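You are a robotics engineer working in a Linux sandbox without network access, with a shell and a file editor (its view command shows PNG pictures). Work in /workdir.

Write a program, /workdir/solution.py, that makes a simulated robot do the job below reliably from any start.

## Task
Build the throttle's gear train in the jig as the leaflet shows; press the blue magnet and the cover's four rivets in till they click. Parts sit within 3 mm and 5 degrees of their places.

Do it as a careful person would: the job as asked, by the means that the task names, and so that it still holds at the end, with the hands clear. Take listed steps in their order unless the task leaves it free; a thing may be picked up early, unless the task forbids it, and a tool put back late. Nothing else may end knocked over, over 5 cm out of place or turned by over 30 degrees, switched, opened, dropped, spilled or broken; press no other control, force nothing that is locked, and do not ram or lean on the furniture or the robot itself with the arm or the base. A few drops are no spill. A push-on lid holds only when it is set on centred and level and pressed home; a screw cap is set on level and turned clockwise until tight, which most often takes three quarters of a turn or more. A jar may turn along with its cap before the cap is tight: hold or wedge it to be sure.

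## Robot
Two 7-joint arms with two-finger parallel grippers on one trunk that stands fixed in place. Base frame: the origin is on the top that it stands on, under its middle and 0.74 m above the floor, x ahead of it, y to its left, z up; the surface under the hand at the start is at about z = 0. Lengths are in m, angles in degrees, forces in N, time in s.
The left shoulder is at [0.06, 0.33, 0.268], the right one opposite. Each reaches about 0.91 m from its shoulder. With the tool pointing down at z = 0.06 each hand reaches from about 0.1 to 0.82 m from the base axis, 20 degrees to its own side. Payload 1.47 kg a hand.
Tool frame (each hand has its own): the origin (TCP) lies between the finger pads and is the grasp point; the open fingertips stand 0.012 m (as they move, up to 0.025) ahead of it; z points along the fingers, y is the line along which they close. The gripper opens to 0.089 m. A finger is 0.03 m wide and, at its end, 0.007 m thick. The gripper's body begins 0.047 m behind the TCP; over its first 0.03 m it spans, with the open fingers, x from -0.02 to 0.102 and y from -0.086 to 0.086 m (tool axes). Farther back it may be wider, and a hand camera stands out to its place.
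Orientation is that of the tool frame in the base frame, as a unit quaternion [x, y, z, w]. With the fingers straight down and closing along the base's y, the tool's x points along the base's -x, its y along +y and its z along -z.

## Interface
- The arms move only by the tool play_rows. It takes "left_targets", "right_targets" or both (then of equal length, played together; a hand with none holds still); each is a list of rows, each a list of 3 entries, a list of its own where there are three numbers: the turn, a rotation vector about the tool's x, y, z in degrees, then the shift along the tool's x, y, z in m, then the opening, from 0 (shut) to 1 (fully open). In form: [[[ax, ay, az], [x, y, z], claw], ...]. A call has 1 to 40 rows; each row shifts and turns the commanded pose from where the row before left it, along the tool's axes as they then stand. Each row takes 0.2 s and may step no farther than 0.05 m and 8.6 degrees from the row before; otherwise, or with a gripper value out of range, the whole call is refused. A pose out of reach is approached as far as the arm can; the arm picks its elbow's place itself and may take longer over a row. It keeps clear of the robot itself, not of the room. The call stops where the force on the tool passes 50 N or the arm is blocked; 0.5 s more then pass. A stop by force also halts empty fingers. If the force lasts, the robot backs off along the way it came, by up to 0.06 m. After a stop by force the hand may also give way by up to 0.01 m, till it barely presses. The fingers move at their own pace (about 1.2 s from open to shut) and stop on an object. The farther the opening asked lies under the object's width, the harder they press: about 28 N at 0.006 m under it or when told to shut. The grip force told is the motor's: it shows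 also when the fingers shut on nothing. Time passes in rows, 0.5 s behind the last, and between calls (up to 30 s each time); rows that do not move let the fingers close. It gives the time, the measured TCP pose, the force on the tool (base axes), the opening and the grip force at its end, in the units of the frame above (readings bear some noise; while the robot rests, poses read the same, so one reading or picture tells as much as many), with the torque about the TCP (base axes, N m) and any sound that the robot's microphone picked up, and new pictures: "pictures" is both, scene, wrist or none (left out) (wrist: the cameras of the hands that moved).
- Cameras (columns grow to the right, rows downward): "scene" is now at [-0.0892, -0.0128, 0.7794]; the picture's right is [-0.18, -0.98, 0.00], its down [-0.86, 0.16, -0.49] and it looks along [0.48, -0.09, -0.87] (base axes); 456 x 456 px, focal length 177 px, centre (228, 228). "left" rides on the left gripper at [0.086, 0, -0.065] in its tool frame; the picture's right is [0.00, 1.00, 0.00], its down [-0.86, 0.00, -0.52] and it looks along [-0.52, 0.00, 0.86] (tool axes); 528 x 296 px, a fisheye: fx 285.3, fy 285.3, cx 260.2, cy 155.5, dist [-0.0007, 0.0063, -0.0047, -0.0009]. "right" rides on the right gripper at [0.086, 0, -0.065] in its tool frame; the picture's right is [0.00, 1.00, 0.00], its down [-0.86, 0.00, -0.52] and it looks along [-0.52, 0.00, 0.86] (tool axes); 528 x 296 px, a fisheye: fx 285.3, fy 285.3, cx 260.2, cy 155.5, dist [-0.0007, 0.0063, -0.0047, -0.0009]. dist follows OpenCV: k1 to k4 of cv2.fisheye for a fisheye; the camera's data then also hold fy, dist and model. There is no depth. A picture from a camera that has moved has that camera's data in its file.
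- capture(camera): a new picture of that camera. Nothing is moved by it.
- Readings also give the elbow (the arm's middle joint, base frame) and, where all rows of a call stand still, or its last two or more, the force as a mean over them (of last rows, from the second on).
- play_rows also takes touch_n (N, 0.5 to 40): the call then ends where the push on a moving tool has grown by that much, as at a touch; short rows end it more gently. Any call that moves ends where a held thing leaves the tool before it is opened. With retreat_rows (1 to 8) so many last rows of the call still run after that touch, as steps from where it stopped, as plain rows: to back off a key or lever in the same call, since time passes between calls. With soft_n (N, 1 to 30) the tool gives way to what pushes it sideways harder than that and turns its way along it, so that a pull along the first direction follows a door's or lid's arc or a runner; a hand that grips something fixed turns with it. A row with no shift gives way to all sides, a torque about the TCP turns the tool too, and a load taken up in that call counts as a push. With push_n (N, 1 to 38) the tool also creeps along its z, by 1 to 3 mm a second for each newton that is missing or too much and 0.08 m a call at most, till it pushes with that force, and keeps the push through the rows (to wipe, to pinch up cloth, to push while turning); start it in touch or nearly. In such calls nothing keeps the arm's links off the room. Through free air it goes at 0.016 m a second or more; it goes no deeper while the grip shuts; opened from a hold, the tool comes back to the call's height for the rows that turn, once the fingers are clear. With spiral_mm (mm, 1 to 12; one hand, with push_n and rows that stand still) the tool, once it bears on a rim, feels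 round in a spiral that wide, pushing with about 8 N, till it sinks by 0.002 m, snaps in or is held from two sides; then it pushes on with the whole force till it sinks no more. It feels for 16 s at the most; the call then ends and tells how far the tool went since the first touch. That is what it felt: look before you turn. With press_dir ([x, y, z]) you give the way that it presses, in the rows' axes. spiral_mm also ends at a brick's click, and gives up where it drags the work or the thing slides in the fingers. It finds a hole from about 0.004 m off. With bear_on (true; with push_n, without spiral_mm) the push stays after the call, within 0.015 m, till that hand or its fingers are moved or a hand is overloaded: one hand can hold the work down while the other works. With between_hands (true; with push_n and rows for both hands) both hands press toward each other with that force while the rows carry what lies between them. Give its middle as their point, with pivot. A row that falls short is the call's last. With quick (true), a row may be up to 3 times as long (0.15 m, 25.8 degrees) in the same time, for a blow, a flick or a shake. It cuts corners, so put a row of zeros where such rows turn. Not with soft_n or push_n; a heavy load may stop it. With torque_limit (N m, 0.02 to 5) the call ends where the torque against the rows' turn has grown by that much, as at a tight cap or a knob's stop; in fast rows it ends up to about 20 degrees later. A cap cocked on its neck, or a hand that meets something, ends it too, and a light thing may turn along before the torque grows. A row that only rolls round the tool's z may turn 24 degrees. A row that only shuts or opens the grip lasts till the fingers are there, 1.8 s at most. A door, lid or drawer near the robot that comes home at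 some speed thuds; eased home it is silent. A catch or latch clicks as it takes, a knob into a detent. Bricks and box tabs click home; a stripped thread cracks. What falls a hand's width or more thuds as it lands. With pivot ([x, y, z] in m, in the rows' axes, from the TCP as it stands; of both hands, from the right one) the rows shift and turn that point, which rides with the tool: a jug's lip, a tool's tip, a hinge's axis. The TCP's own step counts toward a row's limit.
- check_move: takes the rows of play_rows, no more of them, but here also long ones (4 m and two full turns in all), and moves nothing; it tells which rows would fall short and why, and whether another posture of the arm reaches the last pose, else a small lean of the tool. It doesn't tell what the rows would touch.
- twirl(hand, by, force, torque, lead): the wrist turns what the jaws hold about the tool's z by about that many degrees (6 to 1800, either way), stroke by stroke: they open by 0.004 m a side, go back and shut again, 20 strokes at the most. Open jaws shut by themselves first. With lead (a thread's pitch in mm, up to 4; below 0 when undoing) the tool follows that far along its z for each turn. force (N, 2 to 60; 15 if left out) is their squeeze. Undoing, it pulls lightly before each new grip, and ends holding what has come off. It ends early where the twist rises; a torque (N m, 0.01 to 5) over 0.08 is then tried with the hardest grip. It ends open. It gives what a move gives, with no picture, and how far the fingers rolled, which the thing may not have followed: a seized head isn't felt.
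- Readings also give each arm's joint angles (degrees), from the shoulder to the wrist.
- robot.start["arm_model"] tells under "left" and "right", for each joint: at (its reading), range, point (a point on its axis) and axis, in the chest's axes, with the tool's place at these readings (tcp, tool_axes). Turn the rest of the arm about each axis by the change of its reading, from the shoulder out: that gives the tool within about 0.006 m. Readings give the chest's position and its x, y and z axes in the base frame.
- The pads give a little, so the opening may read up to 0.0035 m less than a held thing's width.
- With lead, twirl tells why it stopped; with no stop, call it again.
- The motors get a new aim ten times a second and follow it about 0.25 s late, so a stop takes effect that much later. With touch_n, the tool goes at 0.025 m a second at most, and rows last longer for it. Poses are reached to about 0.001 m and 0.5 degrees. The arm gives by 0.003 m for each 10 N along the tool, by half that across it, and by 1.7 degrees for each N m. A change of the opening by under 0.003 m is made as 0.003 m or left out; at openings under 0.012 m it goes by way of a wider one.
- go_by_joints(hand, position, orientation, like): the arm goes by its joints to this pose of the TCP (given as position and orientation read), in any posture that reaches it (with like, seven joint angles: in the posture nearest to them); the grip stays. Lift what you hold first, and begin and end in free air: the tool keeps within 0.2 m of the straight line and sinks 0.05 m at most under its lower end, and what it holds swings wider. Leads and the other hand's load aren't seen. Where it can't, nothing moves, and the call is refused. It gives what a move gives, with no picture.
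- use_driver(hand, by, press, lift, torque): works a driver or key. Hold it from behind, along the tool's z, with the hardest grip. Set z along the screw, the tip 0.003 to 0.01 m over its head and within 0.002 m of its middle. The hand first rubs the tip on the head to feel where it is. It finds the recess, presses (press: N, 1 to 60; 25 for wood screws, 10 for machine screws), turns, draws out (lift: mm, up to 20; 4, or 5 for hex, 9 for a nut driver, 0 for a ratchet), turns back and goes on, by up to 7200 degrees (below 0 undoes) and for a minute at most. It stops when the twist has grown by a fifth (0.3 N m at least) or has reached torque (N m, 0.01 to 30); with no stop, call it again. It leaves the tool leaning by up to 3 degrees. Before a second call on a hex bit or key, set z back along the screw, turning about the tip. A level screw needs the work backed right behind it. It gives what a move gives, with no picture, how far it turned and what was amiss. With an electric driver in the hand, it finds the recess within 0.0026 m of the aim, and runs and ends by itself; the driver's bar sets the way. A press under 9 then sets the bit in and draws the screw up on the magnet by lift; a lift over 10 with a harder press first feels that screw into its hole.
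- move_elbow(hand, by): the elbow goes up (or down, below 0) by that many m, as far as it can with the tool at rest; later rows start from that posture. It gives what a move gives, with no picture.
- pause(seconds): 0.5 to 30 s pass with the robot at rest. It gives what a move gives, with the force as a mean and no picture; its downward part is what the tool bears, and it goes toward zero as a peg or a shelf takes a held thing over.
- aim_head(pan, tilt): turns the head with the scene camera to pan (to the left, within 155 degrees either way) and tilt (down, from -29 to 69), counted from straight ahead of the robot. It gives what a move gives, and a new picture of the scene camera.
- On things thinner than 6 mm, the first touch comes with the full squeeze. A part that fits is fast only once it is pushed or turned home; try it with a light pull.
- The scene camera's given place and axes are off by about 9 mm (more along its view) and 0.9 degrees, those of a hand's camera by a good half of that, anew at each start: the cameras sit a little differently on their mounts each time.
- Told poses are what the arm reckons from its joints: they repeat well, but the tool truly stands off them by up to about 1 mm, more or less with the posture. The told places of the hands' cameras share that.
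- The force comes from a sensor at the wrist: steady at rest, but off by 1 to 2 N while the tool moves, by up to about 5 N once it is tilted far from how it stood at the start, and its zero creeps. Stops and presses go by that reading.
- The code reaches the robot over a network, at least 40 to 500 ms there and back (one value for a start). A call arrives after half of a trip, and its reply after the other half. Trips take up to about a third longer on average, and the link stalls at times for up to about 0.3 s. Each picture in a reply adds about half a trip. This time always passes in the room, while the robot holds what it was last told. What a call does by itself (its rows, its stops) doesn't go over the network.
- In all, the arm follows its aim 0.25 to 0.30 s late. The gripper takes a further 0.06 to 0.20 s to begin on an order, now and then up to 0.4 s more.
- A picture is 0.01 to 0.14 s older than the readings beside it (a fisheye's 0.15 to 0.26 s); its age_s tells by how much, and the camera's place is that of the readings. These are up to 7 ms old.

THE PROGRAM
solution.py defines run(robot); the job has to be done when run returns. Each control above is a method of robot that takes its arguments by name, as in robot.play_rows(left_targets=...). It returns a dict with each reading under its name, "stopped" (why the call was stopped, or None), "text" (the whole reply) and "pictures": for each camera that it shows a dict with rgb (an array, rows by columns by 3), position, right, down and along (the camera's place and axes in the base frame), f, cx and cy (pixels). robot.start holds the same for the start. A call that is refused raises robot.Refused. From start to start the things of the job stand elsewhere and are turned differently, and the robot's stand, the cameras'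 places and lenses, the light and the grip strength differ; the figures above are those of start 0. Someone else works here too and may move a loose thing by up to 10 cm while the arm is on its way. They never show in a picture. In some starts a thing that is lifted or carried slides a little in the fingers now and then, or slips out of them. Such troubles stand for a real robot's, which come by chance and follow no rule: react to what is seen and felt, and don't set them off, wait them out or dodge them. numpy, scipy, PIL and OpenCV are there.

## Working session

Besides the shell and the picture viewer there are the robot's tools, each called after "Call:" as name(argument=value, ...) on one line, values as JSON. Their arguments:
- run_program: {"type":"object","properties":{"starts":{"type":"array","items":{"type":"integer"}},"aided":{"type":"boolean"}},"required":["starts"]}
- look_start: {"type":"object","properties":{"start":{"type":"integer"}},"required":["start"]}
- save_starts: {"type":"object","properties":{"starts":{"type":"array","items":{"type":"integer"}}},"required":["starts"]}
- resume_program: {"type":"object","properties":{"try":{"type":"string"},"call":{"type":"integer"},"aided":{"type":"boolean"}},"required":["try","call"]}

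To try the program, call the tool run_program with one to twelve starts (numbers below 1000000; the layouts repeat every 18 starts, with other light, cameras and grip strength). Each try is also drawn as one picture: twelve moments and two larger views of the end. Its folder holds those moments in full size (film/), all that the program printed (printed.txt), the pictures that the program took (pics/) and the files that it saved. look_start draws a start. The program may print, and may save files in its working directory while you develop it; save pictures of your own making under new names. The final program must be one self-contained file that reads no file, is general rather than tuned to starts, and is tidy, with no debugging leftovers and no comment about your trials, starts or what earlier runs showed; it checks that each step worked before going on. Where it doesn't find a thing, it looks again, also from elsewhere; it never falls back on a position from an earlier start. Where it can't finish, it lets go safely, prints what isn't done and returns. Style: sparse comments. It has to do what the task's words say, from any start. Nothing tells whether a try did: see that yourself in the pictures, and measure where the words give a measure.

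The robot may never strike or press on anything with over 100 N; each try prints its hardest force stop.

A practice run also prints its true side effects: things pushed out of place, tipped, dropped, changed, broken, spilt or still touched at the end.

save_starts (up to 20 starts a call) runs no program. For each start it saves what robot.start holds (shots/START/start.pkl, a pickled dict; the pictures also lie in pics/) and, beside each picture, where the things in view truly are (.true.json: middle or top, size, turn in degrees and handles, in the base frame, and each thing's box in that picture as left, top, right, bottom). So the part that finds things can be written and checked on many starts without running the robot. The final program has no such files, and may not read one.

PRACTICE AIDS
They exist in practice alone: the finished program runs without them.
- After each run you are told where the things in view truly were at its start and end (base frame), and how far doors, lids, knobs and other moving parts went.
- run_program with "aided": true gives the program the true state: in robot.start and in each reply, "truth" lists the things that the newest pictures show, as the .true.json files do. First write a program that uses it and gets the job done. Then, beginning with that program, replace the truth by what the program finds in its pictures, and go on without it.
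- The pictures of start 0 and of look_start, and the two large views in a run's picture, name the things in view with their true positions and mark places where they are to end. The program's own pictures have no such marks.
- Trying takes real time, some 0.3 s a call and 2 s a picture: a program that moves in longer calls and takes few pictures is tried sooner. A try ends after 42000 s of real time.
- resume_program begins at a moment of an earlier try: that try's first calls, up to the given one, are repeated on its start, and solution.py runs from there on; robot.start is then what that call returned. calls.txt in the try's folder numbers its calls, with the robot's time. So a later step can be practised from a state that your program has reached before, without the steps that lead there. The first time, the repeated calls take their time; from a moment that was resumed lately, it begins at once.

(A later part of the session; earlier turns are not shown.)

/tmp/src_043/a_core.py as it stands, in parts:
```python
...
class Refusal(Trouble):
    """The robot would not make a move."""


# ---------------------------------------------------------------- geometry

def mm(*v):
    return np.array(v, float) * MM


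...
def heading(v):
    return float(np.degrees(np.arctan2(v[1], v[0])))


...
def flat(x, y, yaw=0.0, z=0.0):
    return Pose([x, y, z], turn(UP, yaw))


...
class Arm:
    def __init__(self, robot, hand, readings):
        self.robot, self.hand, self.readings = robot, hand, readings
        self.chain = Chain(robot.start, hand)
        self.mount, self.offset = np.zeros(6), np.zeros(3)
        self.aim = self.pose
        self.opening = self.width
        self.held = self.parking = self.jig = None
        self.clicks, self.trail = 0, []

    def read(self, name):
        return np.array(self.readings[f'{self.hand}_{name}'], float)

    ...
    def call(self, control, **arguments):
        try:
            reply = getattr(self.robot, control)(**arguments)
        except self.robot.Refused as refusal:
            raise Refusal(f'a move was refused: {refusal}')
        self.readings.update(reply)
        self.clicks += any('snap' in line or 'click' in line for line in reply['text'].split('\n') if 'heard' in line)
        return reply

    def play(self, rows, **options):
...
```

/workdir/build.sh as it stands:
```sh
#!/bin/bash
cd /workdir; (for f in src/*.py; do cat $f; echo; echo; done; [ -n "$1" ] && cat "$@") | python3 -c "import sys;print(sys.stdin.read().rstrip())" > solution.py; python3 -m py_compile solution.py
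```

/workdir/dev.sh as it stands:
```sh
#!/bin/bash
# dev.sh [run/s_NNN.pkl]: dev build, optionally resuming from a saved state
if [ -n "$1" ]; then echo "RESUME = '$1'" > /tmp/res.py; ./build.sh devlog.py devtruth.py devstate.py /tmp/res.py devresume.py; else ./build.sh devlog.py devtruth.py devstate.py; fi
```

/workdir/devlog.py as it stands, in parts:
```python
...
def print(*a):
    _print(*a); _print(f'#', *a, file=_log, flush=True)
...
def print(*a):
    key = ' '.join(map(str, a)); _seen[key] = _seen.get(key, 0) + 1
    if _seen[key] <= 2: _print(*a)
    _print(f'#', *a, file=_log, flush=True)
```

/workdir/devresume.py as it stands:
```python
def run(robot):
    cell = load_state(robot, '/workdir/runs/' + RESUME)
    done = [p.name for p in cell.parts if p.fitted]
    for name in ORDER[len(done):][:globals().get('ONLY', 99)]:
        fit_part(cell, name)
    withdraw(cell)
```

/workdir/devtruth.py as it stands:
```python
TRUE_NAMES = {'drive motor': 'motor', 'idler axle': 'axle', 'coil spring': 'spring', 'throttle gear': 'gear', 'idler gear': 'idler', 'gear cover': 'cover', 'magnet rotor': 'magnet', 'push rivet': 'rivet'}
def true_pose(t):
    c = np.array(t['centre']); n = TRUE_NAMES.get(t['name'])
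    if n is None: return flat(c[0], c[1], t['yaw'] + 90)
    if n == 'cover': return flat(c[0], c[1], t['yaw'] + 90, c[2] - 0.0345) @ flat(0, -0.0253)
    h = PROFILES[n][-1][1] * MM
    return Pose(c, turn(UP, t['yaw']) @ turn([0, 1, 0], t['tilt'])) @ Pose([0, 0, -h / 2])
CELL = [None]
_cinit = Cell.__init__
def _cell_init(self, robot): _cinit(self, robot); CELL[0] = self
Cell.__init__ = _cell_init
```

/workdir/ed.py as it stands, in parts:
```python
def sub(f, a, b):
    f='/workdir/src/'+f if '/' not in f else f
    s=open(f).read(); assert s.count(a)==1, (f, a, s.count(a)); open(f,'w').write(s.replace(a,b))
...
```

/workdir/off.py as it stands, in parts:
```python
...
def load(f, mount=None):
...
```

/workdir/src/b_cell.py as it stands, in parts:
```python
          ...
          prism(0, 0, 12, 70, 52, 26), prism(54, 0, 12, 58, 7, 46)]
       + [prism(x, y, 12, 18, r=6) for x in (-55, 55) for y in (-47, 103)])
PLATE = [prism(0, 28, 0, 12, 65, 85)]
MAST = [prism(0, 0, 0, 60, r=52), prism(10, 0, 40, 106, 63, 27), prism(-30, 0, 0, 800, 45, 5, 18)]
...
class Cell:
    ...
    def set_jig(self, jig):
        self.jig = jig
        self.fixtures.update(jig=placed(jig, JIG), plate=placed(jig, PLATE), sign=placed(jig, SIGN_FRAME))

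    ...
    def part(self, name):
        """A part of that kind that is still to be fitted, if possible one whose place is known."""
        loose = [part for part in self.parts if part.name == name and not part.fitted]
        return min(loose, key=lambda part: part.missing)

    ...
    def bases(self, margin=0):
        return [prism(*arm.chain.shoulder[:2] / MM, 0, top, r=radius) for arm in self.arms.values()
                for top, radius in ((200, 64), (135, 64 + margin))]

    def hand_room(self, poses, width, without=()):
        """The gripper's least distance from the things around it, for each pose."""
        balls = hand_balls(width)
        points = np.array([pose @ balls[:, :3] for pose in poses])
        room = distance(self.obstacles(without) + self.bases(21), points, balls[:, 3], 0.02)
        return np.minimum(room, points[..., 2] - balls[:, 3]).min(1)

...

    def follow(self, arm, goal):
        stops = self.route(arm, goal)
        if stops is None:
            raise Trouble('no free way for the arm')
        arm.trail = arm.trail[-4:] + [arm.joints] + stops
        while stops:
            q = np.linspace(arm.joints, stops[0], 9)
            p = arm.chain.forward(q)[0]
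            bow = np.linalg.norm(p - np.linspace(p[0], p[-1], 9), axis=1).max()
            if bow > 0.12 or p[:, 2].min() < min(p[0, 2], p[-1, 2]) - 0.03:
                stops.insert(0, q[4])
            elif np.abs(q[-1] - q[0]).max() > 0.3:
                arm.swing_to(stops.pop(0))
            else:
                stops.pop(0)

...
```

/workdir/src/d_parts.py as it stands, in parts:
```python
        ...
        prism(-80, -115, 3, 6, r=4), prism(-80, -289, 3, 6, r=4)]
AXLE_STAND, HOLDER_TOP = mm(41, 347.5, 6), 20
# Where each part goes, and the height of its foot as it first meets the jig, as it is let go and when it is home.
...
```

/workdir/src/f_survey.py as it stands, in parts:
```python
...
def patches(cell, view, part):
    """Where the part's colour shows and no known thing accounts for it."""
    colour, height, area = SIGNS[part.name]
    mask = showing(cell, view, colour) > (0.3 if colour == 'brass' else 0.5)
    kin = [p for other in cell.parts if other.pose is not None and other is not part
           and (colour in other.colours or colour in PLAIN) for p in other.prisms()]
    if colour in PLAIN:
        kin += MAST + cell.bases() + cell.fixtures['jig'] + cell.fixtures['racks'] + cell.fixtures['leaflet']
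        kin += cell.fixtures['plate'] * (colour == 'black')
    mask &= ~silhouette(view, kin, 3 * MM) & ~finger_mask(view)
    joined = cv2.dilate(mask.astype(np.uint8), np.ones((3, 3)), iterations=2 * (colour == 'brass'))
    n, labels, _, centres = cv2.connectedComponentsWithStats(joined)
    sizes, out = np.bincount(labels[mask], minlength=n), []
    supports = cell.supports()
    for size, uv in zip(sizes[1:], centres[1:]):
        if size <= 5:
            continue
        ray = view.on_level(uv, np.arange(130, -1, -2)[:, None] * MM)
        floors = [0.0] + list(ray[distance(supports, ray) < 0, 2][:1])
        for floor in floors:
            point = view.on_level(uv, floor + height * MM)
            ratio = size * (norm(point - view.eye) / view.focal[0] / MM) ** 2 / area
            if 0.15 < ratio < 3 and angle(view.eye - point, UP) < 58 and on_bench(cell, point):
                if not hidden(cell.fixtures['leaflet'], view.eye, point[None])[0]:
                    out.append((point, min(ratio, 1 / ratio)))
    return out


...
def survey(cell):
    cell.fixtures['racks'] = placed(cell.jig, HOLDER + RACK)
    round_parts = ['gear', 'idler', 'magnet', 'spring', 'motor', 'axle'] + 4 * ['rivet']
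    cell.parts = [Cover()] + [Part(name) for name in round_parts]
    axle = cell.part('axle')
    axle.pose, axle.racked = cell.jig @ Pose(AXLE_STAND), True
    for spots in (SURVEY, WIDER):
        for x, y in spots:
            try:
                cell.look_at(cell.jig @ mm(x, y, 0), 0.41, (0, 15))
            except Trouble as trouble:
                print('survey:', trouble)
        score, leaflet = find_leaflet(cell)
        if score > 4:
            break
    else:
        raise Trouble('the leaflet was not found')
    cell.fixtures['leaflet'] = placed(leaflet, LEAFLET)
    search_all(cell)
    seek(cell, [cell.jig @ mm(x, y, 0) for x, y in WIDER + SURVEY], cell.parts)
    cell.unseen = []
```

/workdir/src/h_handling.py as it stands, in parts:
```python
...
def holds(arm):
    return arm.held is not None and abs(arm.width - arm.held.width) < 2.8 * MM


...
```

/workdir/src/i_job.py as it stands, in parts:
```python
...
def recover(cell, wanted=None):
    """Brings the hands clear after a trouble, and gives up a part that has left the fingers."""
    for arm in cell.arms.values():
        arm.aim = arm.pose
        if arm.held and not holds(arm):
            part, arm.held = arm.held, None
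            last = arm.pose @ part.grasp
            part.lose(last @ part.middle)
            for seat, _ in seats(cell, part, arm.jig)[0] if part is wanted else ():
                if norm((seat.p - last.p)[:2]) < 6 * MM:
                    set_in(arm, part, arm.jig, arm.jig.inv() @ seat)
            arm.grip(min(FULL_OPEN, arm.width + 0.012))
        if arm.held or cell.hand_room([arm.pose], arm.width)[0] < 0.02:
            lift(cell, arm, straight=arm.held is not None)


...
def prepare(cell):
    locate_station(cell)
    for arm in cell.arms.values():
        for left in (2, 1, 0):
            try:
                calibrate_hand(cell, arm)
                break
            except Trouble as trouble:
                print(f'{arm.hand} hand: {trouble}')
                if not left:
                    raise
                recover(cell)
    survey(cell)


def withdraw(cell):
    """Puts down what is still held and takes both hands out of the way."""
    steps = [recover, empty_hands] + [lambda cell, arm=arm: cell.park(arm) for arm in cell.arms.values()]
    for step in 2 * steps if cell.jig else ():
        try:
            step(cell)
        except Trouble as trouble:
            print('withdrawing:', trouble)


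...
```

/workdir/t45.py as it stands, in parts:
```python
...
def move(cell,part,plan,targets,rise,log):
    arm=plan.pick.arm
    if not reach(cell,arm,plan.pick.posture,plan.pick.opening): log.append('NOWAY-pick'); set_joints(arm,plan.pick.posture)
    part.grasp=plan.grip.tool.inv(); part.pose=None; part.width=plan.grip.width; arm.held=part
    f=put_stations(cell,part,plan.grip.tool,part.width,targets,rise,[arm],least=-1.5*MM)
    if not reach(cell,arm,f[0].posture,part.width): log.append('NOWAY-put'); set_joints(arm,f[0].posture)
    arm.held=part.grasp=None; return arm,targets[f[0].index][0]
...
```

```bash
cd /workdir && cat t41.py; cat t60.py; cat off.py | head -80
```

```text
# regression of close fits: t41.py out.pkl name...
from off import *
from multiprocessing import Pool
def cases(name):
    out=[]
    for d in sorted(x for p in ('03','042') for x in glob.glob(f'runs/{p}*')):
        run=d.split('/')[1]; st=None; last=[]
        for l in open(d+'/log.txt'):
            w=l.split()
            if w[0].isdigit(): last=last[-1:]+[int(w[0])] if 'taken' in l else last
            elif w[:2]==['#','STATE']: st=int(w[2])
            elif w[:3]==['#','inspect',name]: out.append((name,run,st,last))
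    return out
def one(c):
    name,run,st,last=c
    try:
        cell=state(run,st); views=[vw(run,k) for k in last]
        def truth_of(v,c,name=name):
            T=[t for t in v.truth or [] if TRUE_NAMES.get(t['name'])==name]
            return min(T,key=lambda t:norm(np.array(t['centre'])-c))
        t=truth_of(views[-1],views[-1].told@mm(0,0,170)); t0=truth_of(views[0],np.array(t['centre'])); c=np.array(t['centre'])
        if norm(c-t0['centre'])>0.003 or norm(c-views[-1].told@mm(0,0,170))>0.06: return None
        part=min((p for p in cell.parts if p.name==name and not p.fitted),key=lambda p:1 if p.pose is None else norm(p.pose.p-t['centre']))
        for o in cell.parts:
            if o is not part and not o.fitted and o.pose is not None and o.name in('gear','cover','magnet'):
                try: o.pose=true_pose(truth_of(views[0],o.pose.p,o.name))
                except ValueError: pass
        score,pose=locate(cell,part,views,c+mm(3,-3,0))
        e=(pose@(part.middle if part.profile else mm(0,25.3,34.5))-c)/MM
        return (name,run,last[-1]),(score,norm(e[:2]),e[2],angle(pose.axis,UP),t['tilt'])
    except Exception as ex: return None
if __name__=='__main__':
    cs=[c for n in sys.argv[2:] for c in cases(n)[::3 if n=='rivet' else 1]]
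    with Pool(2) as p: R=dict(r for r in p.map(one,cs,4) if r)
    pickle.dump(R,open(sys.argv[1],'wb')); print(len(R))
    for k,v in R.items():
        if v[1]>3.2 or abs(v[2])>2 or abs(v[3]-v[4])>4: print(k,np.round(v,2))
# replay the vision of fallen parts: t60.py run state name seek_views inspect_pairs...
import sys
exec(open('off.py').read())
def show(tag,cell,part,views,score,pose):
    cell.readings['truth']=[t for v in views for t in v.truth or []]
    print('  ',tag,round(float(score),2),pose is not None and versus(cell,part,pose), pose is not None and np.round(cell.jig.inv()@(pose@part.middle)/MM),flush=True)
def replay(run,name,lo,hi):
    L=open(f'runs/{run}/log.txt').read().split('\n'); cell=None; looks=[]; seeks=[]
    for l in L:
        w=l.split()
        if not w: continue
        if w[:2]==['#','STATE'] and int(w[2])<=hi:
            st=int(w[2])
            if st>=lo or cell is None or True: cell=state(run,st); part=[p for p in cell.parts if p.name==name][0]; part.fitted=False
        if not w[0].isdigit() or not lo<=int(w[0])<=hi or 'taken' not in l: continue
        v=vw(run,int(w[0]))
        if 'seek' in l:
            part.lose(None); seeks=seeks[-2:]+[v]; sc,pose=search(cell,part,seeks); show(v.name,cell,part,seeks,sc,pose); looks=[]
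            if sc>0.55: part.pose=pose
        elif 'look_at<inspect' in l:
            looks.append(v)
            if len(looks)==2:
                ts=[t for t in v.truth or [] if TRUE_NAMES.get(t['name'])==name]
                if part.pose is None: part.pose=on_spot(part,np.eye(3),v.on_level(v.centre,0.01))
                sc,pose=measure(cell,part,looks); show(v.name,cell,part,looks,sc,pose); looks=[]
                if sc>0.55: part.pose=pose
for a in sys.argv[1:]:
    run,name,lo,hi=a.split(':'); print(a); replay(run,name,int(lo),int(hi))
# offline helpers: load the program's code and saved views
import pickle, glob, sys, numpy as np, cv2
exec(compile(''.join(open(f).read() + '\n' for f in sorted(glob.glob('/workdir/src/*.py'))), 'prog', 'exec'))
np.set_printoptions(precision=2, suppress=True, linewidth=160)
class Fake:
    class Refused(Exception): pass
    def __init__(s, n): s.start = pickle.load(open(f'/workdir/shots/{n % 18}/start.pkl', 'rb'))
def set_joints(arm, q):
    arm.readings[f'{arm.hand}_joint angles'] = list(q); p = arm.chain.pose(np.array(q, float))
    arm.readings[f'{arm.hand}_position'] = p.p; arm.readings[f'{arm.hand}_orientation'] = Rot.from_matrix(p.R).as_quat(); arm.aim = p
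def load(f, mount=None):
    d = pickle.load(open(f, 'rb'))
    if 'told' in d:
        R = d['told'][1]
        pic = dict(rgb=d['rgb'], f=d['focal'][0], fy=d['focal'][1], cx=d['centre'][0], cy=d['centre'][1], dist=d['dist'], position=d['told'][0], right=R[:, 0], down=R[:, 1], along=R[:, 2])
        v = View(pic, d['mount'] if mount is None else mount, Pose(*d['tool']), d['width']); v.truth = d.get('truth'); v.hand = d['hand']
    else:
        v = View(d, np.zeros(6) if mount is None else mount); v.tool = v.told @ CAMERA.inv(); v.width = FULL_OPEN
    v.name = f.split('/')[-1][:-4]
    return v
def zoom(view, centre, half, sc, curves=(), gamma=1.0, pix=(), label=None, rgb=None):
    u, v = view.project(np.array(centre))
    M = np.array([[-1/sc, 0, u+half], [0, -1/sc, v+half]]); n = int(2*half*sc)
    im = cv2.warpAffine(view.rgb if rgb is None else rgb, M, (n, n), flags=cv2.INTER_CUBIC | cv2.WARP_INVERSE_MAP)
    im = (255*(im/255.)**gamma).astype(np.uint8)[..., ::-1].copy()
    for uvs, col in [(view.project(P), (0, 255, 0)) for P in curves] + [(p, (255, 0, 255)) for p in pix]:
        for a in np.stack([(u+half-uvs[:, 0])*sc, (v+half-uvs[:, 1])*sc], -1): cv2.circle(im, (int(a[0]*16), int(a[1]*16)), 13, col, -1, cv2.LINE_AA, 4)
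    if label: cv2.putText(im, label, (3, 14), 0, 0.45, (0, 255, 255), 1)
    return im
def grid(ims, cols, out='/workdir/v/m.png'):
    H = max(i.shape[0] for i in ims); W = max(i.shape[1] for i in ims)
    ims = [np.pad(i, ((0, H-i.shape[0]), (0, W-i.shape[1]), (0, 0))) for i in ims]
    while len(ims) % cols: ims.append(ims[0]*0)
    cv2.imwrite(out, np.vstack([np.hstack(ims[i:i+cols]) for i in range(0, len(ims), cols)]))
exec(open('/workdir/devtruth.py').read())
def dataset(run, pat='*'):
    cal = pickle.load(open(f'/workdir/runs/{run}/cal.pkl', 'rb'))
    views = []
    for f in sorted(glob.glob(f'/workdir/runs/{run}/v_{pat}.pkl')):
        v = load(f); v.mount = cal['mount'][v.hand]; views.append(v)
    return cal, views
RUNS = [f'011_start{n}' for n in (108, 112, 118, 119, 121, 122)]
def make(n): return Cover() if n == 'cover' else Part(n)
def true_cell(run, cal, truth=None):
    cell = Cell(Fake(int(run.split('start')[1]))); cell.jig = Pose(*cal['jig']['right'])
    cell.set_jig(cell.jig); cell.fixtures['racks'] = placed(cell.jig, HOLDER + RACK)
    for t in truth or cal['truth']:
        if t['name'] in TRUE_NAMES:
            p = make(TRUE_NAMES[t['name']]); p.pose = true_pose(t); p.c = np.array(t['centre']); p.t = t; cell.parts.append(p)
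        else: cell.fixtures['leaflet'] = placed(true_pose(t), LEAFLET); cell.leaflet = true_pose(t)
    return cell
_N = [0]
exec(open('/workdir/devstate.py').read())
def state(run, n): 
    d = glob.glob(f'/workdir/runs/{run}*')[-1]
    return load_state(Fake(int(d.split('start')[1])), f'{d}/s_{n:03d}.pkl')
def vw(run, n): return load(glob.glob(f'/workdir/runs/{run}*/v_{n:03d}_*.pkl')[-1])
def note(*a): print(*a)
def layout(n):
    """a cell with the true first poses of layout n"""
    if n == 6: d = '/workdir/runs/024_start0'
    ds = [d for d in sorted(glob.glob('/workdir/runs/0*_start*')) if int(d.split('start')[1]) % 18 == n and glob.glob(d + '/s_0[0-7]*.pkl') and glob.glob(d + '/v_*survey.pkl')]
    d = ds[-1]; f = sorted(glob.glob(d + '/s_*.pkl'))[0]
    cell = load_state(Fake(n), f); T = []
    for g in sorted(glob.glob(d + '/v_*.pkl')):
        if int(g.split('/v_')[1][:3]) > int(f[-7:-4]): break
        for t in pickle.load(open(g, 'rb'))['truth'] or []:
            if t['name'] in TRUE_NAMES and not any(u['name'] == t['name'] and norm(np.array(u['centre']) - t['centre']) < 0.008 for u in T): T.append(t)
    for p in cell.parts:
        p.surveyed = p.pose
        ts = [t for t in T if TRUE_NAMES[t['name']] == p.name]
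        if p.name == 'axle' or not ts: continue
        t = min(ts, key=lambda t: norm(np.array(t['centre']) - p.pose @ p.middle)) if p.pose is not None else ts[0]
        T.remove(t); p.pose = true_pose(t); p.t = t
        if 5 < t['tilt'] < 175 and p.surveyed is not None: p.pose = p.surveyed.moved(t['centre'] - p.surveyed @ p.middle)
        if p.name == 'rivet' and abs(t['tilt'] - 90) < 2 or t['tilt'] < 2: p.pose = p.pose.moved(-UP * p.lowest(p.pose) * (abs(p.lowest(p.pose)) < 0.002))
        if p.profile: p.pose = levelled(p.pose)
    for arm in cell.arms.values(): set_joints(arm, cell.parking(arm))
    cell.run = d
    return cell
```

```bash
cd /workdir && grep -h -o "stopped[^|]*" runs/0[0-9]*_*/log.txt | sed 's/[0-9.]\+/N/g' | cut -c1-150 | sort | uniq -c | sort -rn | head -20; cat devstate.py devdrop.py /tmp/dropcfg.py
```

```text
    584 stopped in row N (left hand): TOUCH
    363 stopped in row N (right hand): TOUCH
    157 stopped in row N (left hand): it sank and bears again, or is held from two sides; the commanded pose is now the measured one
    106 stopped in row N (left hand): the force on the tool changed by as much as was asked; the commanded pose now lies on the row's line, as far along as th
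     94 stopped in row N (right hand): the force on the tool changed by as much as was asked; the commanded pose now lies on the row's line, as far along as t
     52 stopped in row N (right hand): it sank and bears again, or is held from two sides; the commanded pose is now the measured one
     21 stopped (left hand): the force on the tool passed its limit at N N (the readings are from after the stop); the commanded pose is now the measured one
     21 stopped (left hand): the force on the tool passed its limit at N N (the readings are from after the stop)
     19 stopped (right hand): the force on the tool passed its limit at N N (the readings are from after the stop); the commanded pose is now the measured one
     16 stopped (right hand): the force on the tool passed its limit at N N (the readings are from after the stop)
      8 stopped (left hand): the held thing left the tool; the commanded pose is now the measured one
      7 stopped in row N (right hand): the held thing left the tool; the commanded pose is now the measured one
      7 stopped in row N (left hand): the held thing left the tool; the commanded pose is now the measured one
      4 stopped in row N (right hand): the force on the tool passed its limit at N N (the readings are from after the stop); the commanded pose is now the mea
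      3 stopped (right hand): the held thing left the tool; the commanded pose is now the measured one
      1 stopped short: stopped (left hand): the held thing left the tool
      1 stopped (left hand): the held thing left the tool
      1 stopped (left hand): the arm was blocked; the commanded pose is now the measured one
_TR = {}
def versus(cell, part, pose):
    c = pose @ (part.middle if part.profile else mm(0, 25.3, 34.5))
    T = [t for t in cell.readings.get('truth') or [] if TRUE_NAMES.get(t['name']) == part.name]
    if not T: return f'at {np.round(c / MM, 1)} tilt {angle(pose.axis, UP):.0f}'
    t = min(T, key=lambda t: norm(np.array(t['centre']) - c))
    return f"err {np.round((c - t['centre']) / MM, 1)} tilt {angle(pose.axis, UP):.0f}/{t['tilt']} yaw {heading(pose.axis if abs(pose.axis[2]) < 0.99 else pose.R[:, 0]):.0f}/{t['yaw']}"
def truth_in_jig(cell, name):
    return [(np.round(cell.jig.inv() @ np.array(t['centre']) / MM, 1).tolist(), t['tilt'], t['yaw']) for t in cell.readings.get('truth') or [] if TRUE_NAMES.get(t['name']) == name]
def _enc(o):
    if isinstance(o, Pose): return ('Pose', o.p, o.R)
    if isinstance(o, (list, tuple)): return type(o)(_enc(v) for v in o)
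    if isinstance(o, dict): return {k: _enc(v) for k, v in o.items()}
    return o
def _dec(o):
    if isinstance(o, tuple) and len(o) == 3 and isinstance(o[0], str) and o[0] == 'Pose': return Pose(o[1], o[2])
    if isinstance(o, (list, tuple)): return type(o)(_dec(v) for v in o)
    if isinstance(o, dict): return {k: _dec(v) for k, v in o.items()}
    return o
_KEYS = ('pose', 'grasp', 'fitted', 'failures', 'racked', 'last_seen', 'clicked', 'hand', 'seat', 'width', 'down', 'sought', 'decoys', 'relaid')
def save_state(cell, label):
    d = dict(jig=cell.jig, fixtures=cell.fixtures, arms={h: dict(mount=a.mount, offset=a.offset, jig=a.jig, aim=a.aim, opening=a.opening, parking=a.parking, held=cell.parts.index(a.held) if a.held else None) for h, a in cell.arms.items()},
             parts=[(p.name, {k: getattr(p, k) for k in _KEYS if hasattr(p, k)}) for p in cell.parts], n=_N[0])
    pickle.dump(_enc(d), open(f's_{_N[0]:03d}.pkl', 'wb')); note('STATE', _N[0], label)
def load_state(robot, path):
    d = _dec(pickle.load(open(path, 'rb'))); cell = Cell(robot); cell.jig, cell.fixtures = d['jig'], d['fixtures']; _N[0] = d['n']
    if 'plate' not in cell.fixtures: cell.set_jig(cell.jig)
    for name, attrs in d['parts']:
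        p = Cover() if name == 'cover' else Part(name); p.__dict__.update(attrs); cell.parts.append(p)
    for h, a in d['arms'].items():
        cell.arms[h].correct(a.pop('offset', np.zeros(3))); cell.arms[h].__dict__.update(a); cell.arms[h].held = None if a['held'] is None else cell.parts[a['held']]
    return cell
def slid(cell, arm):
    """truth against the believed grasp, in tool axes"""
    part = arm.held; pose = arm.pose @ part.grasp
    c = pose @ (part.middle if part.profile else mm(0, 25.3, 34.5))
    T = [t for t in cell.readings.get('truth') or [] if TRUE_NAMES.get(t['name']) == part.name]
    if not T: return None
    t = min(T, key=lambda t: norm(np.array(t['centre']) - c))
    return f"{np.round(arm.pose.R.T @ (t['centre'] - c) / MM, 1)} tilt {t['tilt']}/{angle(pose.axis, UP):.0f}"
# dev only: lets chosen parts fall once on their way to the jig
import random
_carry0 = carry
_dropped = set()
def carry(cell, arm, targets, rise):
    part = arm.held
    rnd = random.Random(hash(round(float(cell.jig.p[0]) * 1e5)) + cell.parts.index(part) + DROP_SEED)
    if id(part) not in _dropped and part.name in DROP_NAMES and rnd.random() < DROP_P:
        _dropped.add(id(part))
        found = put_stations(cell, part, part.grasp.inv(), part.width, targets, rise, [arm], least=-1.5 * MM)
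        if found:
            cell.park(cell.other(arm))
            stops = cell.route(arm, found[0].posture)
            if stops:
                f = rnd.random() * len(stops); k = int(f)
                for q in stops[:k]: arm.swing_to(q)
                q = arm.joints + (stops[k] - arm.joints) * (f - k)
                if np.abs(q - arm.joints).max() > 1: arm.swing_to(q)
                keep = arm.opening
                arm.grip(min(FULL_OPEN, part.width + 0.008)); arm.grip(keep)
                note('DROP', part.name, np.round(cell.jig.inv() @ arm.pose.p / MM))
                check_hold(arm)
    return _carry0(cell, arm, targets, rise)
DROP_SEED=11; DROP_P=0.55; DROP_NAMES=('motor','axle','spring','gear','magnet','idler','cover','rivet')
```

```bash
cd /workdir && (OMP_NUM_THREADS=1 timeout 550 python3 t41.py /tmp/new.pkl idler gear magnet spring motor rivet axle cover; python3 - <<'E'
import pickle, numpy as np
a=pickle.load(open('/tmp/base.pkl','rb')); b=pickle.load(open('/tmp/new.pkl','rb'))
print(len(a),len(b), set(a)-set(b))
for k in a:
    if k in b and (abs(a[k][0]-b[k][0])>0.03 or abs(a[k][1]-b[k][1])>0.6 or abs(a[k][3]-b[k][3])>2): print(k,np.round(a[k],2),np.round(b[k],2))
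E
)
```

```text
405
('spring', '032_start32', 139) [0.93 1.11 3.23 0.   0.  ]
('spring', '038_start73', 174) [0.   4.24 0.   0.   0.  ]
('rivet', '037_start71', 514) [ 0.97  0.92  1.81 80.58 90.  ]
('axle', '032_start28', 220) [ 0.97  0.98  2.13 86.63 90.  ]
405 405 set()
('gear', '030_start44', 174) [  0.     4.24 -90.     0.     0.  ] [ 0.97  1.48 -0.    0.    0.  ]
('gear', '030_start44', 204) [  0.     4.24 -90.     0.     0.  ] [0.96 0.99 0.   0.   0.  ]
('gear', '030_start44', 239) [  0.     4.24 -90.     0.     0.  ] [0.97 1.41 0.   0.   0.  ]
('gear', '030_start44', 269) [  0.     4.24 -90.     0.     0.  ] [0.97 1.41 0.   0.   0.  ]
('gear', '030_start44', 303) [  0.     4.24 -90.     0.     0.  ] [ 0.96  1.07 -0.    0.    0.  ]
('gear', '030_start44', 332) [  0.     4.24 -90.     0.     0.  ] [ 0.97  1.19 -0.    0.    0.  ]
('gear', '030_start44', 362) [  0.     4.24 -90.     0.     0.  ] [ 0.97  1.61 -0.    0.    0.  ]
('gear', '030_start44', 392) [  0.     4.24 -90.     0.     0.  ] [0.96 1.59 0.   0.   0.  ]
('gear', '030_start44', 421) [  0.     4.24 -90.     0.     0.  ] [0.96 0.95 0.   0.   0.  ]
('gear', '030_start44', 450) [  0.     4.24 -90.     0.     0.  ] [0.96 1.59 0.   0.   0.  ]
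('gear', '030_start44', 482) [  0.     4.24 -90.     0.     0.  ] [ 0.97  1.01 -0.    0.    0.  ]
('spring', '031_start24', 155) [  0.     4.24 -78.     0.     0.  ] [ 0.87  1.77 -1.    0.    0.  ]
('motor', '038_start73', 98) [0.88 0.59 0.   0.   0.  ] [ 0.84  0.81 -0.    0.    0.  ]
```

```bash
cd /workdir && python3 - <<'E'
from ed import *
sub('a_core.py','''    """The robot would not make a move."""
''','''    """The robot would not make a move."""


class Halt(Exception):
    """It is not safe to go on."""
''')
sub('a_core.py','self.clicks, self.trail = 0, []','self.clicks, self.knocks, self.trail = 0, 0, []')
sub('a_core.py','''if 'heard' in line)
        return reply''','''if 'heard' in line)
        self.knocks += any(word in (reply['stopped'] or '') for word in ('its limit', 'blocked'))
        return reply''')
sub('b_cell.py','''    def follow(self, arm, goal):
''','''    def follow(self, arm, goal):
        if arm.knocks > 2:
            raise Halt(f'the {arm.hand} arm keeps meeting something that is not seen')
''')
sub('i_job.py','''        arm.aim = arm.pose
        if arm.held and not holds(arm):
            part, arm.held = arm.held, None
            last = arm.pose @ part.grasp
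''','''        arm.aim, part = arm.pose, arm.held
        if part and not holds(arm):
            arm.held, last = None, arm.pose @ part.grasp
''')
sub('i_job.py','''        if arm.held or cell.hand_room(''','''        if part or cell.hand_room(''')
sub('i_job.py','''    for step in 2 * steps if cell.jig else ():
        try:
            step(cell)
        except Trouble as trouble:''','''    for arm in cell.arms.values():
        arm.knocks = 0
    for step in 2 * steps if cell.jig else ():
        try:
            step(cell)
        except (Trouble, Halt) as trouble:''')
sub('i_job.py','''    except Trouble as trouble:
        print(f'Stopped''','''    except (Trouble, Halt) as trouble:
        print(f'Stopped''')
sub('i_job.py','''                recover(cell)
    survey(cell)''','''                recover(cell)
    left, right = (arm.jig for arm in cell.arms.values())
    cell.set_jig(flat(*(left.p + right.p)[:2] / 2, heading(left.R[:, 0] + right.R[:, 0])))
    survey(cell)''')
sub('d_parts.py','mm(41, 347.5, 6)','mm(40, 348, 6)')
sub('f_survey.py','''        kin += MAST + cell.bases() + cell.fixtures['jig'] + cell.fixtures['racks'] + cell.fixtures['leaflet']
''','''        kin += MAST + cell.bases() + cell.fixtures['jig'] + cell.fixtures['leaflet']
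        kin += [(frame, size + mm(2, 1, 0, 0)) for frame, size in cell.fixtures['racks']]
''')
sub('b_cell.py','for x in (-55, 55) for y in (-47, 103)]','for x in (-56.5, 56.5) for y in (-49, 105)]')
s=open('src/e_vision.py').read().rstrip()+'\n'; open('src/e_vision.py','w').write(s)
E
grep -n "for left in" -A10 src/i_job.py; python3 final.py; python3 - <<'E'
import pickle,glob,numpy as np
# jig z of the arms' poses
for f in sorted(glob.glob('/workdir/runs/042_*/s_0[0-7]*.pkl')):
    d=pickle.load(open(f,'rb')); print(f[-25:], [np.round(d['arms'][h]['jig'][1]*1e3,1) for h in ('left','right')])
E
```

```text
152:        for left in (2, 1, 0):
153-            try:
154-                calibrate_hand(cell, arm)
155-                break
156-            except Trouble as trouble:
157-                print(f'{arm.hand} hand: {trouble}')
158-                if not left:
159-                    raise
160-                recover(cell)
161-    left, right = (arm.jig for arm in cell.arms.values())
162-    cell.set_jig(flat(*(left.p + right.p)[:2] / 2, heading(left.R[:, 0] + right.R[:, 0])))
unused local usual pose
unused local faces eye
unused local faces up
2269 lines
s/042_start1016/s_057.pkl [array([259.2,  47. ,   0. ]), array([260.6,  47.5,   0. ])]
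s/042_start1025/s_062.pkl [array([258.8,  97.6,   0. ]), array([259.3,  96.7,   0. ])]
s/042_start1028/s_060.pkl [array([311. ,  -1.9,   0. ]), array([309.6,  -2.6,   0. ])]
s/042_start1033/s_058.pkl [array([259.3, -52.3,   0. ]), array([259.9, -53.2,   0. ])]
s/042_start1059/s_059.pkl [array([360.1,  97.9,   0. ]), array([360.5,  97. ,   0. ])]
```

```bash
cd /workdir && ./dev.sh
```

```text
(no output)
```

Call:
run_program(starts=[1060,1061,1062,1063,1064,1065], aided=true)

```text
start 1060: the program ran to its end; ended at 887 s after 481 calls; force stops 0; side effects: none; picture: runs/044_start1060/film.png
truly, at the start (base frame, m): drive motor middle [0.158, 0.219, 0.032], turned 10.0 degrees; idler axle middle [0.4, 0.345, 0.029], turned -90.0 degrees; coil spring middle [0.524, 0.17, 0.006], turned -48.0 degrees; throttle gear middle [0.317, 0.232, 0.008], turned -44.0 degrees; idler gear middle [0.285, -0.013, 0.014], turned -86.0 degrees; gear cover middle [0.456, -0.134, 0.035], turned -147.0 degrees; magnet rotor middle [0.227, -0.232, 0.007], turned -5.0 degrees; push rivet middle [0.518, 0.088, 0.007], turned 143.0 degrees; push rivet middle [0.498, 0.005, 0.007], turned -169.0 degrees; push rivet middle [0.144, -0.101, 0.007], turned -100.0 degrees; push rivet middle [0.226, 0.019, 0.007], turned -6.0 degrees; gear train leaflet middle [0.676, -0.059, 0.133], turned -93.0 degrees
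truly, at the end (base frame, m): gear cover middle [0.36, 0.023, 0.113], turned -90.0 degrees; push rivet middle [0.308, -0.003, 0.102], turned 150.0 degrees; push rivet middle [0.317, 0.059, 0.102], turned -163.0 degrees; push rivet middle [0.412, -0.003, 0.102], turned -17.0 degrees; push rivet middle [0.403, 0.059, 0.102], turned -23.0 degrees
The gear train is built; the magnet and all four rivets clicked.

start 1061: the program ran to its end; ended at 1011 s after 527 calls; force stops 0; side effects: none; picture: runs/044_start1061/film.png
truly, at the start (base frame, m): drive motor middle [0.143, 0.185, 0.032], turned 35.0 degrees; idler axle middle [0.3, 0.445, 0.029], turned -90.0 degrees; coil spring middle [0.106, -0.025, 0.006], turned -157.0 degrees; throttle gear middle [0.167, 0.404, 0.008], turned -85.0 degrees; idler gear middle [0.348, 0.381, 0.014], turned -111.0 degrees; gear cover middle [0.409, -0.176, 0.035], turned -44.0 degrees; magnet rotor middle [0.086, 0.057, 0.007], turned -34.0 degrees; push rivet middle [0.072, 0.162, 0.007], turned -12.0 degrees; push rivet middle [0.278, -0.172, 0.007], turned 18.0 degrees; push rivet middle [0.137, 0.028, 0.007], turned 58.0 degrees; push rivet middle [0.333, -0.041, 0.007], turned 173.0 degrees; gear train leaflet middle [0.544, 0.152, 0.133], turned -87.0 degrees
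truly, at the end (base frame, m): gear cover middle [0.26, 0.123, 0.113], turned -90.0 degrees; push rivet middle [0.208, 0.097, 0.102], turned -151.0 degrees; push rivet middle [0.217, 0.159, 0.102], turned -136.0 degrees; push rivet middle [0.303, 0.159, 0.102], turned -76.0 degrees; push rivet middle [0.312, 0.097, 0.102], turned -52.0 degrees
The gear train is built; the magnet and all four rivets clicked.

start 1062: the program ran to its end; ended at 759 s after 472 calls; force stops 0; side effects: none; picture: runs/044_start1062/film.png
truly, at the start (base frame, m): drive motor middle [0.489, -0.106, 0.032], turned -82.0 degrees; idler axle middle [0.4, 0.295, 0.029], turned -90.0 degrees; coil spring middle [0.324, 0.11, 0.006], turned -151.0 degrees; throttle gear middle [0.245, 0.247, 0.008], turned 172.0 degrees; idler gear middle [0.444, 0.235, 0.014], turned 157.0 degrees; gear cover middle [0.434, -0.424, 0.035], turned 62.0 degrees; magnet rotor middle [0.273, 0.084, 0.007], turned 11.0 degrees; push rivet middle [0.182, 0.087, 0.007], turned 28.0 degrees; push rivet middle [0.456, 0.09, 0.007], turned 145.0 degrees; push rivet middle [0.336, -0.191, 0.007], turned -77.0 degrees; push rivet middle [0.461, -0.224, 0.007], turned -100.0 degrees; gear train leaflet middle [0.657, -0.057, 0.133], turned -86.0 degrees
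truly, at the end (base frame, m): gear cover middle [0.36, -0.027, 0.113], turned -90.0 degrees; push rivet middle [0.403, 0.009, 0.102], turned 35.0 degrees; push rivet middle [0.308, -0.053, 0.102], turned 86.0 degrees; push rivet middle [0.412, -0.053, 0.102], turned 14.0 degrees; push rivet middle [0.317, 0.009, 0.102], turned 176.0 degrees
The gear train is built; the magnet and all four rivets clicked.

start 1063: the program ran to its end; ended at 998 s after 549 calls; force stops 0; side effects: none; picture: runs/044_start1063/film.png
truly, at the start (base frame, m): drive motor middle [0.23, 0.006, 0.032], turned 37.0 degrees; idler axle middle [0.35, 0.245, 0.029], turned -90.0 degrees; throttle gear middle [0.185, 0.085, 0.008], turned 38.0 degrees; idler gear middle [0.274, 0.064, 0.014], turned -43.0 degrees; gear cover middle [0.395, -0.278, 0.035], turned -31.0 degrees; magnet rotor middle [0.226, -0.123, 0.007], turned -19.0 degrees; push rivet middle [0.304, -0.422, 0.007], turned -35.0 degrees; push rivet middle [0.112, -0.095, 0.007], turned 82.0 degrees; push rivet middle [0.277, -0.506, 0.007], turned 177.0 degrees; push rivet middle [0.136, 0.015, 0.007], turned 13.0 degrees; gear train leaflet middle [0.621, -0.003, 0.133], turned -92.0 degrees
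truly, at the end (base frame, m): gear cover middle [0.31, -0.078, 0.113], turned -90.0 degrees; push rivet middle [0.258, -0.103, 0.102], turned 165.0 degrees; push rivet middle [0.353, -0.041, 0.102], turned -9.0 degrees; push rivet middle [0.267, -0.041, 0.102], turned 134.0 degrees; push rivet middle [0.362, -0.103, 0.102], turned 18.0 degrees
The gear train is built; the magnet and all four rivets clicked.

start 1064: the program ran to its end; ended at 856 s after 500 calls; force stops 0; side effects: none; picture: runs/044_start1064/film.png
truly, at the start (base frame, m): drive motor middle [0.247, 0.141, 0.032], turned -120.0 degrees; idler axle middle [0.35, 0.345, 0.029], turned -90.0 degrees; coil spring middle [0.204, 0.047, 0.006], turned -161.0 degrees; throttle gear middle [0.474, 0.281, 0.008], turned 88.0 degrees; idler gear middle [0.385, 0.131, 0.014], turned -134.0 degrees; gear cover middle [0.409, -0.305, 0.035], turned 158.0 degrees; magnet rotor middle [0.465, -0.193, 0.007], turned -79.0 degrees; push rivet middle [0.199, -0.353, 0.007], turned -118.0 degrees; push rivet middle [0.119, 0.023, 0.007], turned -87.0 degrees; push rivet middle [0.211, -0.077, 0.007], turned 115.0 degrees; push rivet middle [0.291, -0.248, 0.007], turned -120.0 degrees; gear train leaflet middle [0.617, -0.017, 0.133], turned -90.0 degrees
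truly, at the end (base frame, m): gear cover middle [0.31, 0.023, 0.113], turned -90.0 degrees; push rivet middle [0.258, -0.003, 0.102], turned -179.0 degrees; push rivet middle [0.353, 0.059, 0.102], turned -106.0 degrees; push rivet middle [0.362, -0.003, 0.102], turned 44.0 degrees; push rivet middle [0.267, 0.059, 0.102], turned 159.0 degrees
rivet: the rivet is no longer where it was
The gear train is built; the magnet and all four rivets clicked.

start 1065: the program ran to its end; ended at 872 s after 495 calls; force stops 0; side effects: none; picture: runs/044_start1065/film.png
truly, at the start (base frame, m): drive motor middle [0.431, 0.276, 0.032], turned 83.0 degrees; idler axle middle [0.35, 0.395, 0.029], turned -90.0 degrees; coil spring middle [0.157, 0.23, 0.006], turned -123.0 degrees; throttle gear middle [0.403, 0.496, 0.008], turned 136.0 degrees; idler gear middle [0.296, 0.227, 0.014], turned 8.0 degrees; gear cover middle [0.349, -0.274, 0.035], turned 1.0 degrees; magnet rotor middle [0.24, -0.02, 0.007], turned 71.0 degrees; push rivet middle [0.442, 0.059, 0.007], turned 145.0 degrees; push rivet middle [0.388, -0.039, 0.007], turned -20.0 degrees; push rivet middle [0.459, 0.0, 0.007], turned 53.0 degrees; push rivet middle [0.176, -0.034, 0.007], turned -1.0 degrees; gear train leaflet middle [0.607, 0.072, 0.133], turned -89.0 degrees
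truly, at the end (base frame, m): gear cover middle [0.31, 0.072, 0.113], turned -90.0 degrees; push rivet middle [0.267, 0.109, 0.102], turned 178.0 degrees; push rivet middle [0.362, 0.047, 0.102], turned -45.0 degrees; push rivet middle [0.258, 0.047, 0.102], turned -164.0 degrees; push rivet middle [0.353, 0.109, 0.102], turned -20.0 degrees
gear: the gear is not between the fingers
The gear train is built; the magnet and all four rivets clicked.
```

```bash
cd /workdir && python3 sm.py 044 && python3 final.py && cp solution.py /tmp/clean_044.py
```

```text
== 044_start1060
21 # level left -0.0 True
44 # level right -0.3 True
62 # relay motor left (29, 2) 2.6 48 [0.51 0.27 0.  ] 0
231 # relay idler right (14, 4) 11.1 48 [0.48 0.18 0.  ] 0
243 # aslant [-45.   0.   0.]
252 # held v_252_lay idler 0.93 0.31 [ 2.3  0.  -1.3] 0.98 TRUE [ 1.  -0.8  0.1] tilt 2/0
479 # The gear train is built; the magnet and all four rivets clicked.
   end 481
== 044_start1061
22 # level left -0.3 True
44 # level right -0.5 True
68 # relay motor left (29, 2) 3.3 48 [0.39 0.03 0.  ] 0
99 # held v_099_insert motor 0.6 0.9 [0.  0.  0.3] 0.75 TRUE [ 2.7  0.2 -1.1] tilt 0/0
106 # in TRUE [ 2.5 -0.1 -0.7] tilt 0/0
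130 # held v_130_insert axle 0.9 0.06 [ 0. -0. -3.] 0.73 TRUE [-0.1  0.2 -0.2] tilt 2/0
154 # aslant [45.  0.  0.]
184 # gripped v_184_see_gripped gear 0.92 0.91 [-3.  -0.   1.7] TRUE [-0.1  0.2  0.1] tilt 0/0
221 # aslant [45.  0.  0.]
290 # held v_290_insert cover 0.97 0.35 [0.  0.  1.2] 0.79 TRUE [ 0.3 -0.2  2.8] tilt 0/0
349 # relay rivet left (6, 5) 12.4 48 [ 0.47 -0.14  0.01] 90
360 # gripped v_360_see_gripped rivet 0.97 0.79 [-0.5  0.   0.1] TRUE [ 3.5 -0.1 -0.9] tilt 89/90
363 # held v_363_lay rivet 0.97 0.81 [-0.2  0.  -0.9] 0.56 TRUE [ 2.4  0.5 -0.6] tilt 90/90
371 # inspect rivet 0.91 err [ 0.4  2.6 -0. ] tilt 90/90 yaw -61/30.0
410 # relay rivet right (14, 7) 6.3 48 [ 0.49 -0.14  0.01] 90
465 # relay rivet left (6, 6) 17.5 48 [ 0.49 -0.14  0.01] 90
468 # hover rivet 0.98 0.38 [-1.52  0.66  0.  ] err [-0.9  2.7 -0. ] tilt 90/90 yaw 167/-12.0 True
475 # gripped v_475_see_gripped rivet 0.98 0.15 [ 3.2  0.  -0. ] TRUE [ 1.3  0.3 -0.5] tilt 90/90
480 # held v_480_lay rivet 0.85 0.11 [-0.   0.  -1.3] 0.67 TRUE [-2.4 -0.3 -0.2] tilt 90/90
522 # The gear train is built; the magnet and all four rivets clicked.
   end 524
== 044_start1062
21 # level left 0.1 True
44 # level right -0.7 True
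226 # gripped v_226_see_gripped idler 0.68 0.08 [-7.3 -0.   6.6] TRUE [0.5 1.2 0.5] tilt 41/42
280 # relay rivet right (14, 6) 6.6 48 [0.26 0.15 0.01] 90
335 # relay rivet right (14, 6) 7.0 48 [0.26 0.15 0.01] 90
396 # inspect rivet 0.93 err [-1.5 -0.4  3.2] tilt 97/90 yaw -33/145.0
399 # hover rivet 0.95 1.0 [ 1.25 -0.34  0.  ] err [-0.2 -0.7  3.2] tilt 97/90 yaw -34/145.0 True
403 # gripped v_403_see_gripped rivet 0.95 0.7 [0.7 0.  0.6] TRUE [-1.8  0.9  2.7] tilt 90/97
408 # held v_408_insert rivet 0.56 0.71 [ 0.2 -0.   0.1] 0.25 TRUE [-1.6 -0.2  2. ] tilt 7/0
416 # in TRUE [-3.8 -0.6  0.9] tilt 8/1
470 # The gear train is built; the magnet and all four rivets clicked.
   end 472
== 044_start1063
21 # level left 0.6 True
44 # level right -0.3 True
159 # relay idler left (14, 0) 0.6 48 [0.45 0.03 0.  ] 0
337 # relay rivet right (14, 7) 7.7 48 [0.2  0.09 0.01] 90
391 # relay rivet left (14, 6) 7.3 48 [0.44 0.02 0.01] 90
397 # hover rivet 0.97 1.0 [-0.03  2.13  0.  ] err [-0.2  2.8 -0. ] tilt 90/90 yaw -99/82.0 True
401 # gripped v_401_see_gripped rivet 0.89 0.65 [-1.  0.  0.] TRUE [ 2.7  0.1 -0. ] tilt 90/90
426 # held v_426_insert rivet 0.58 0.7 [1.8 0.  1.8] 0.0 TRUE [ 1.2 -0.5  2.3] tilt 0/0
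458 # inspect rivet 0.92 err [-3.   1.9 -0. ] tilt 90/90 yaw 145/-35.0
458 # relay rivet right (14, 7) 7.1 48 [0.2  0.09 0.01] 90
546 # The gear train is built; the magnet and all four rivets clicked.
   end 548
== 044_start1064
23 # level left -0.4 True
46 # level right -0.5 True
193 # hover magnet 0.97 1.0 [-2.5  -1.12  0.  ] err [-2.6 -0.1 -0.5] tilt 0/0 yaw -5/-79.0 True
297 # gripped v_297_see_gripped rivet 0.99 0.39 [ 7.6 -0.  -4.4] TRUE [ 2.2  0.4 -1.3] tilt 90/90
302 # held v_302_insert rivet 0.95 0.87 [-0.  0. -0.] 0.31 TRUE [ 2.7  0.5 -1.3] tilt 1/0
307 # in TRUE [ 2.7 -0.3 -1.5] tilt 1/0
326 # relay rivet right (26, 6) 13.2 48 [ 0.41 -0.13  0.01] 90
356 # hover rivet 0.0 1.0 [-0.02 -0.01  0.  ] err [-35.6  44.6  -0. ] tilt 90/90 yaw 59/-160.0 True
356 # rivet: the rivet is no longer where it was
440 # relay rivet left (14, 3) 11.5 48 [0.2  0.18 0.01] 90
449 # aslant [45.  0.  0.]
455 # held v_455_lay rivet 0.91 0.73 [-4.1  0.   4. ] 1.0 TRUE [-0.4 -0.6  0. ] tilt 90/90
498 # The gear train is built; the magnet and all four rivets clicked.
   end 500
== 044_start1065
22 # level left -0.7 True
45 # level right -0.5 True
156 # gear: the gear is not between the fingers
210 # in TRUE [-1.7  0.8 -0.5] tilt 5/1
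272 # in TRUE [ 0.6  1.  -2.4] tilt 1/2
286 # relay rivet left (14, 6) 6.6 48 [ 0.41 -0.13  0.01] 90
296 # held v_296_lay rivet 0.97 0.81 [0.  0.  2.3] 0.79 TRUE [0.7 1.3 0.1] tilt 90/90
342 # relay rivet left (14, 7) 7.6 48 [ 0.41 -0.1   0.01] 90
439 # relay rivet right (14, 4) 5.7 48 [ 0.41 -0.08  0.01] 90
492 # The gear train is built; the magnet and all four rivets clicked.
   end 495
unused local usual pose
unused local faces up
unused local faces eye
2269 lines
```

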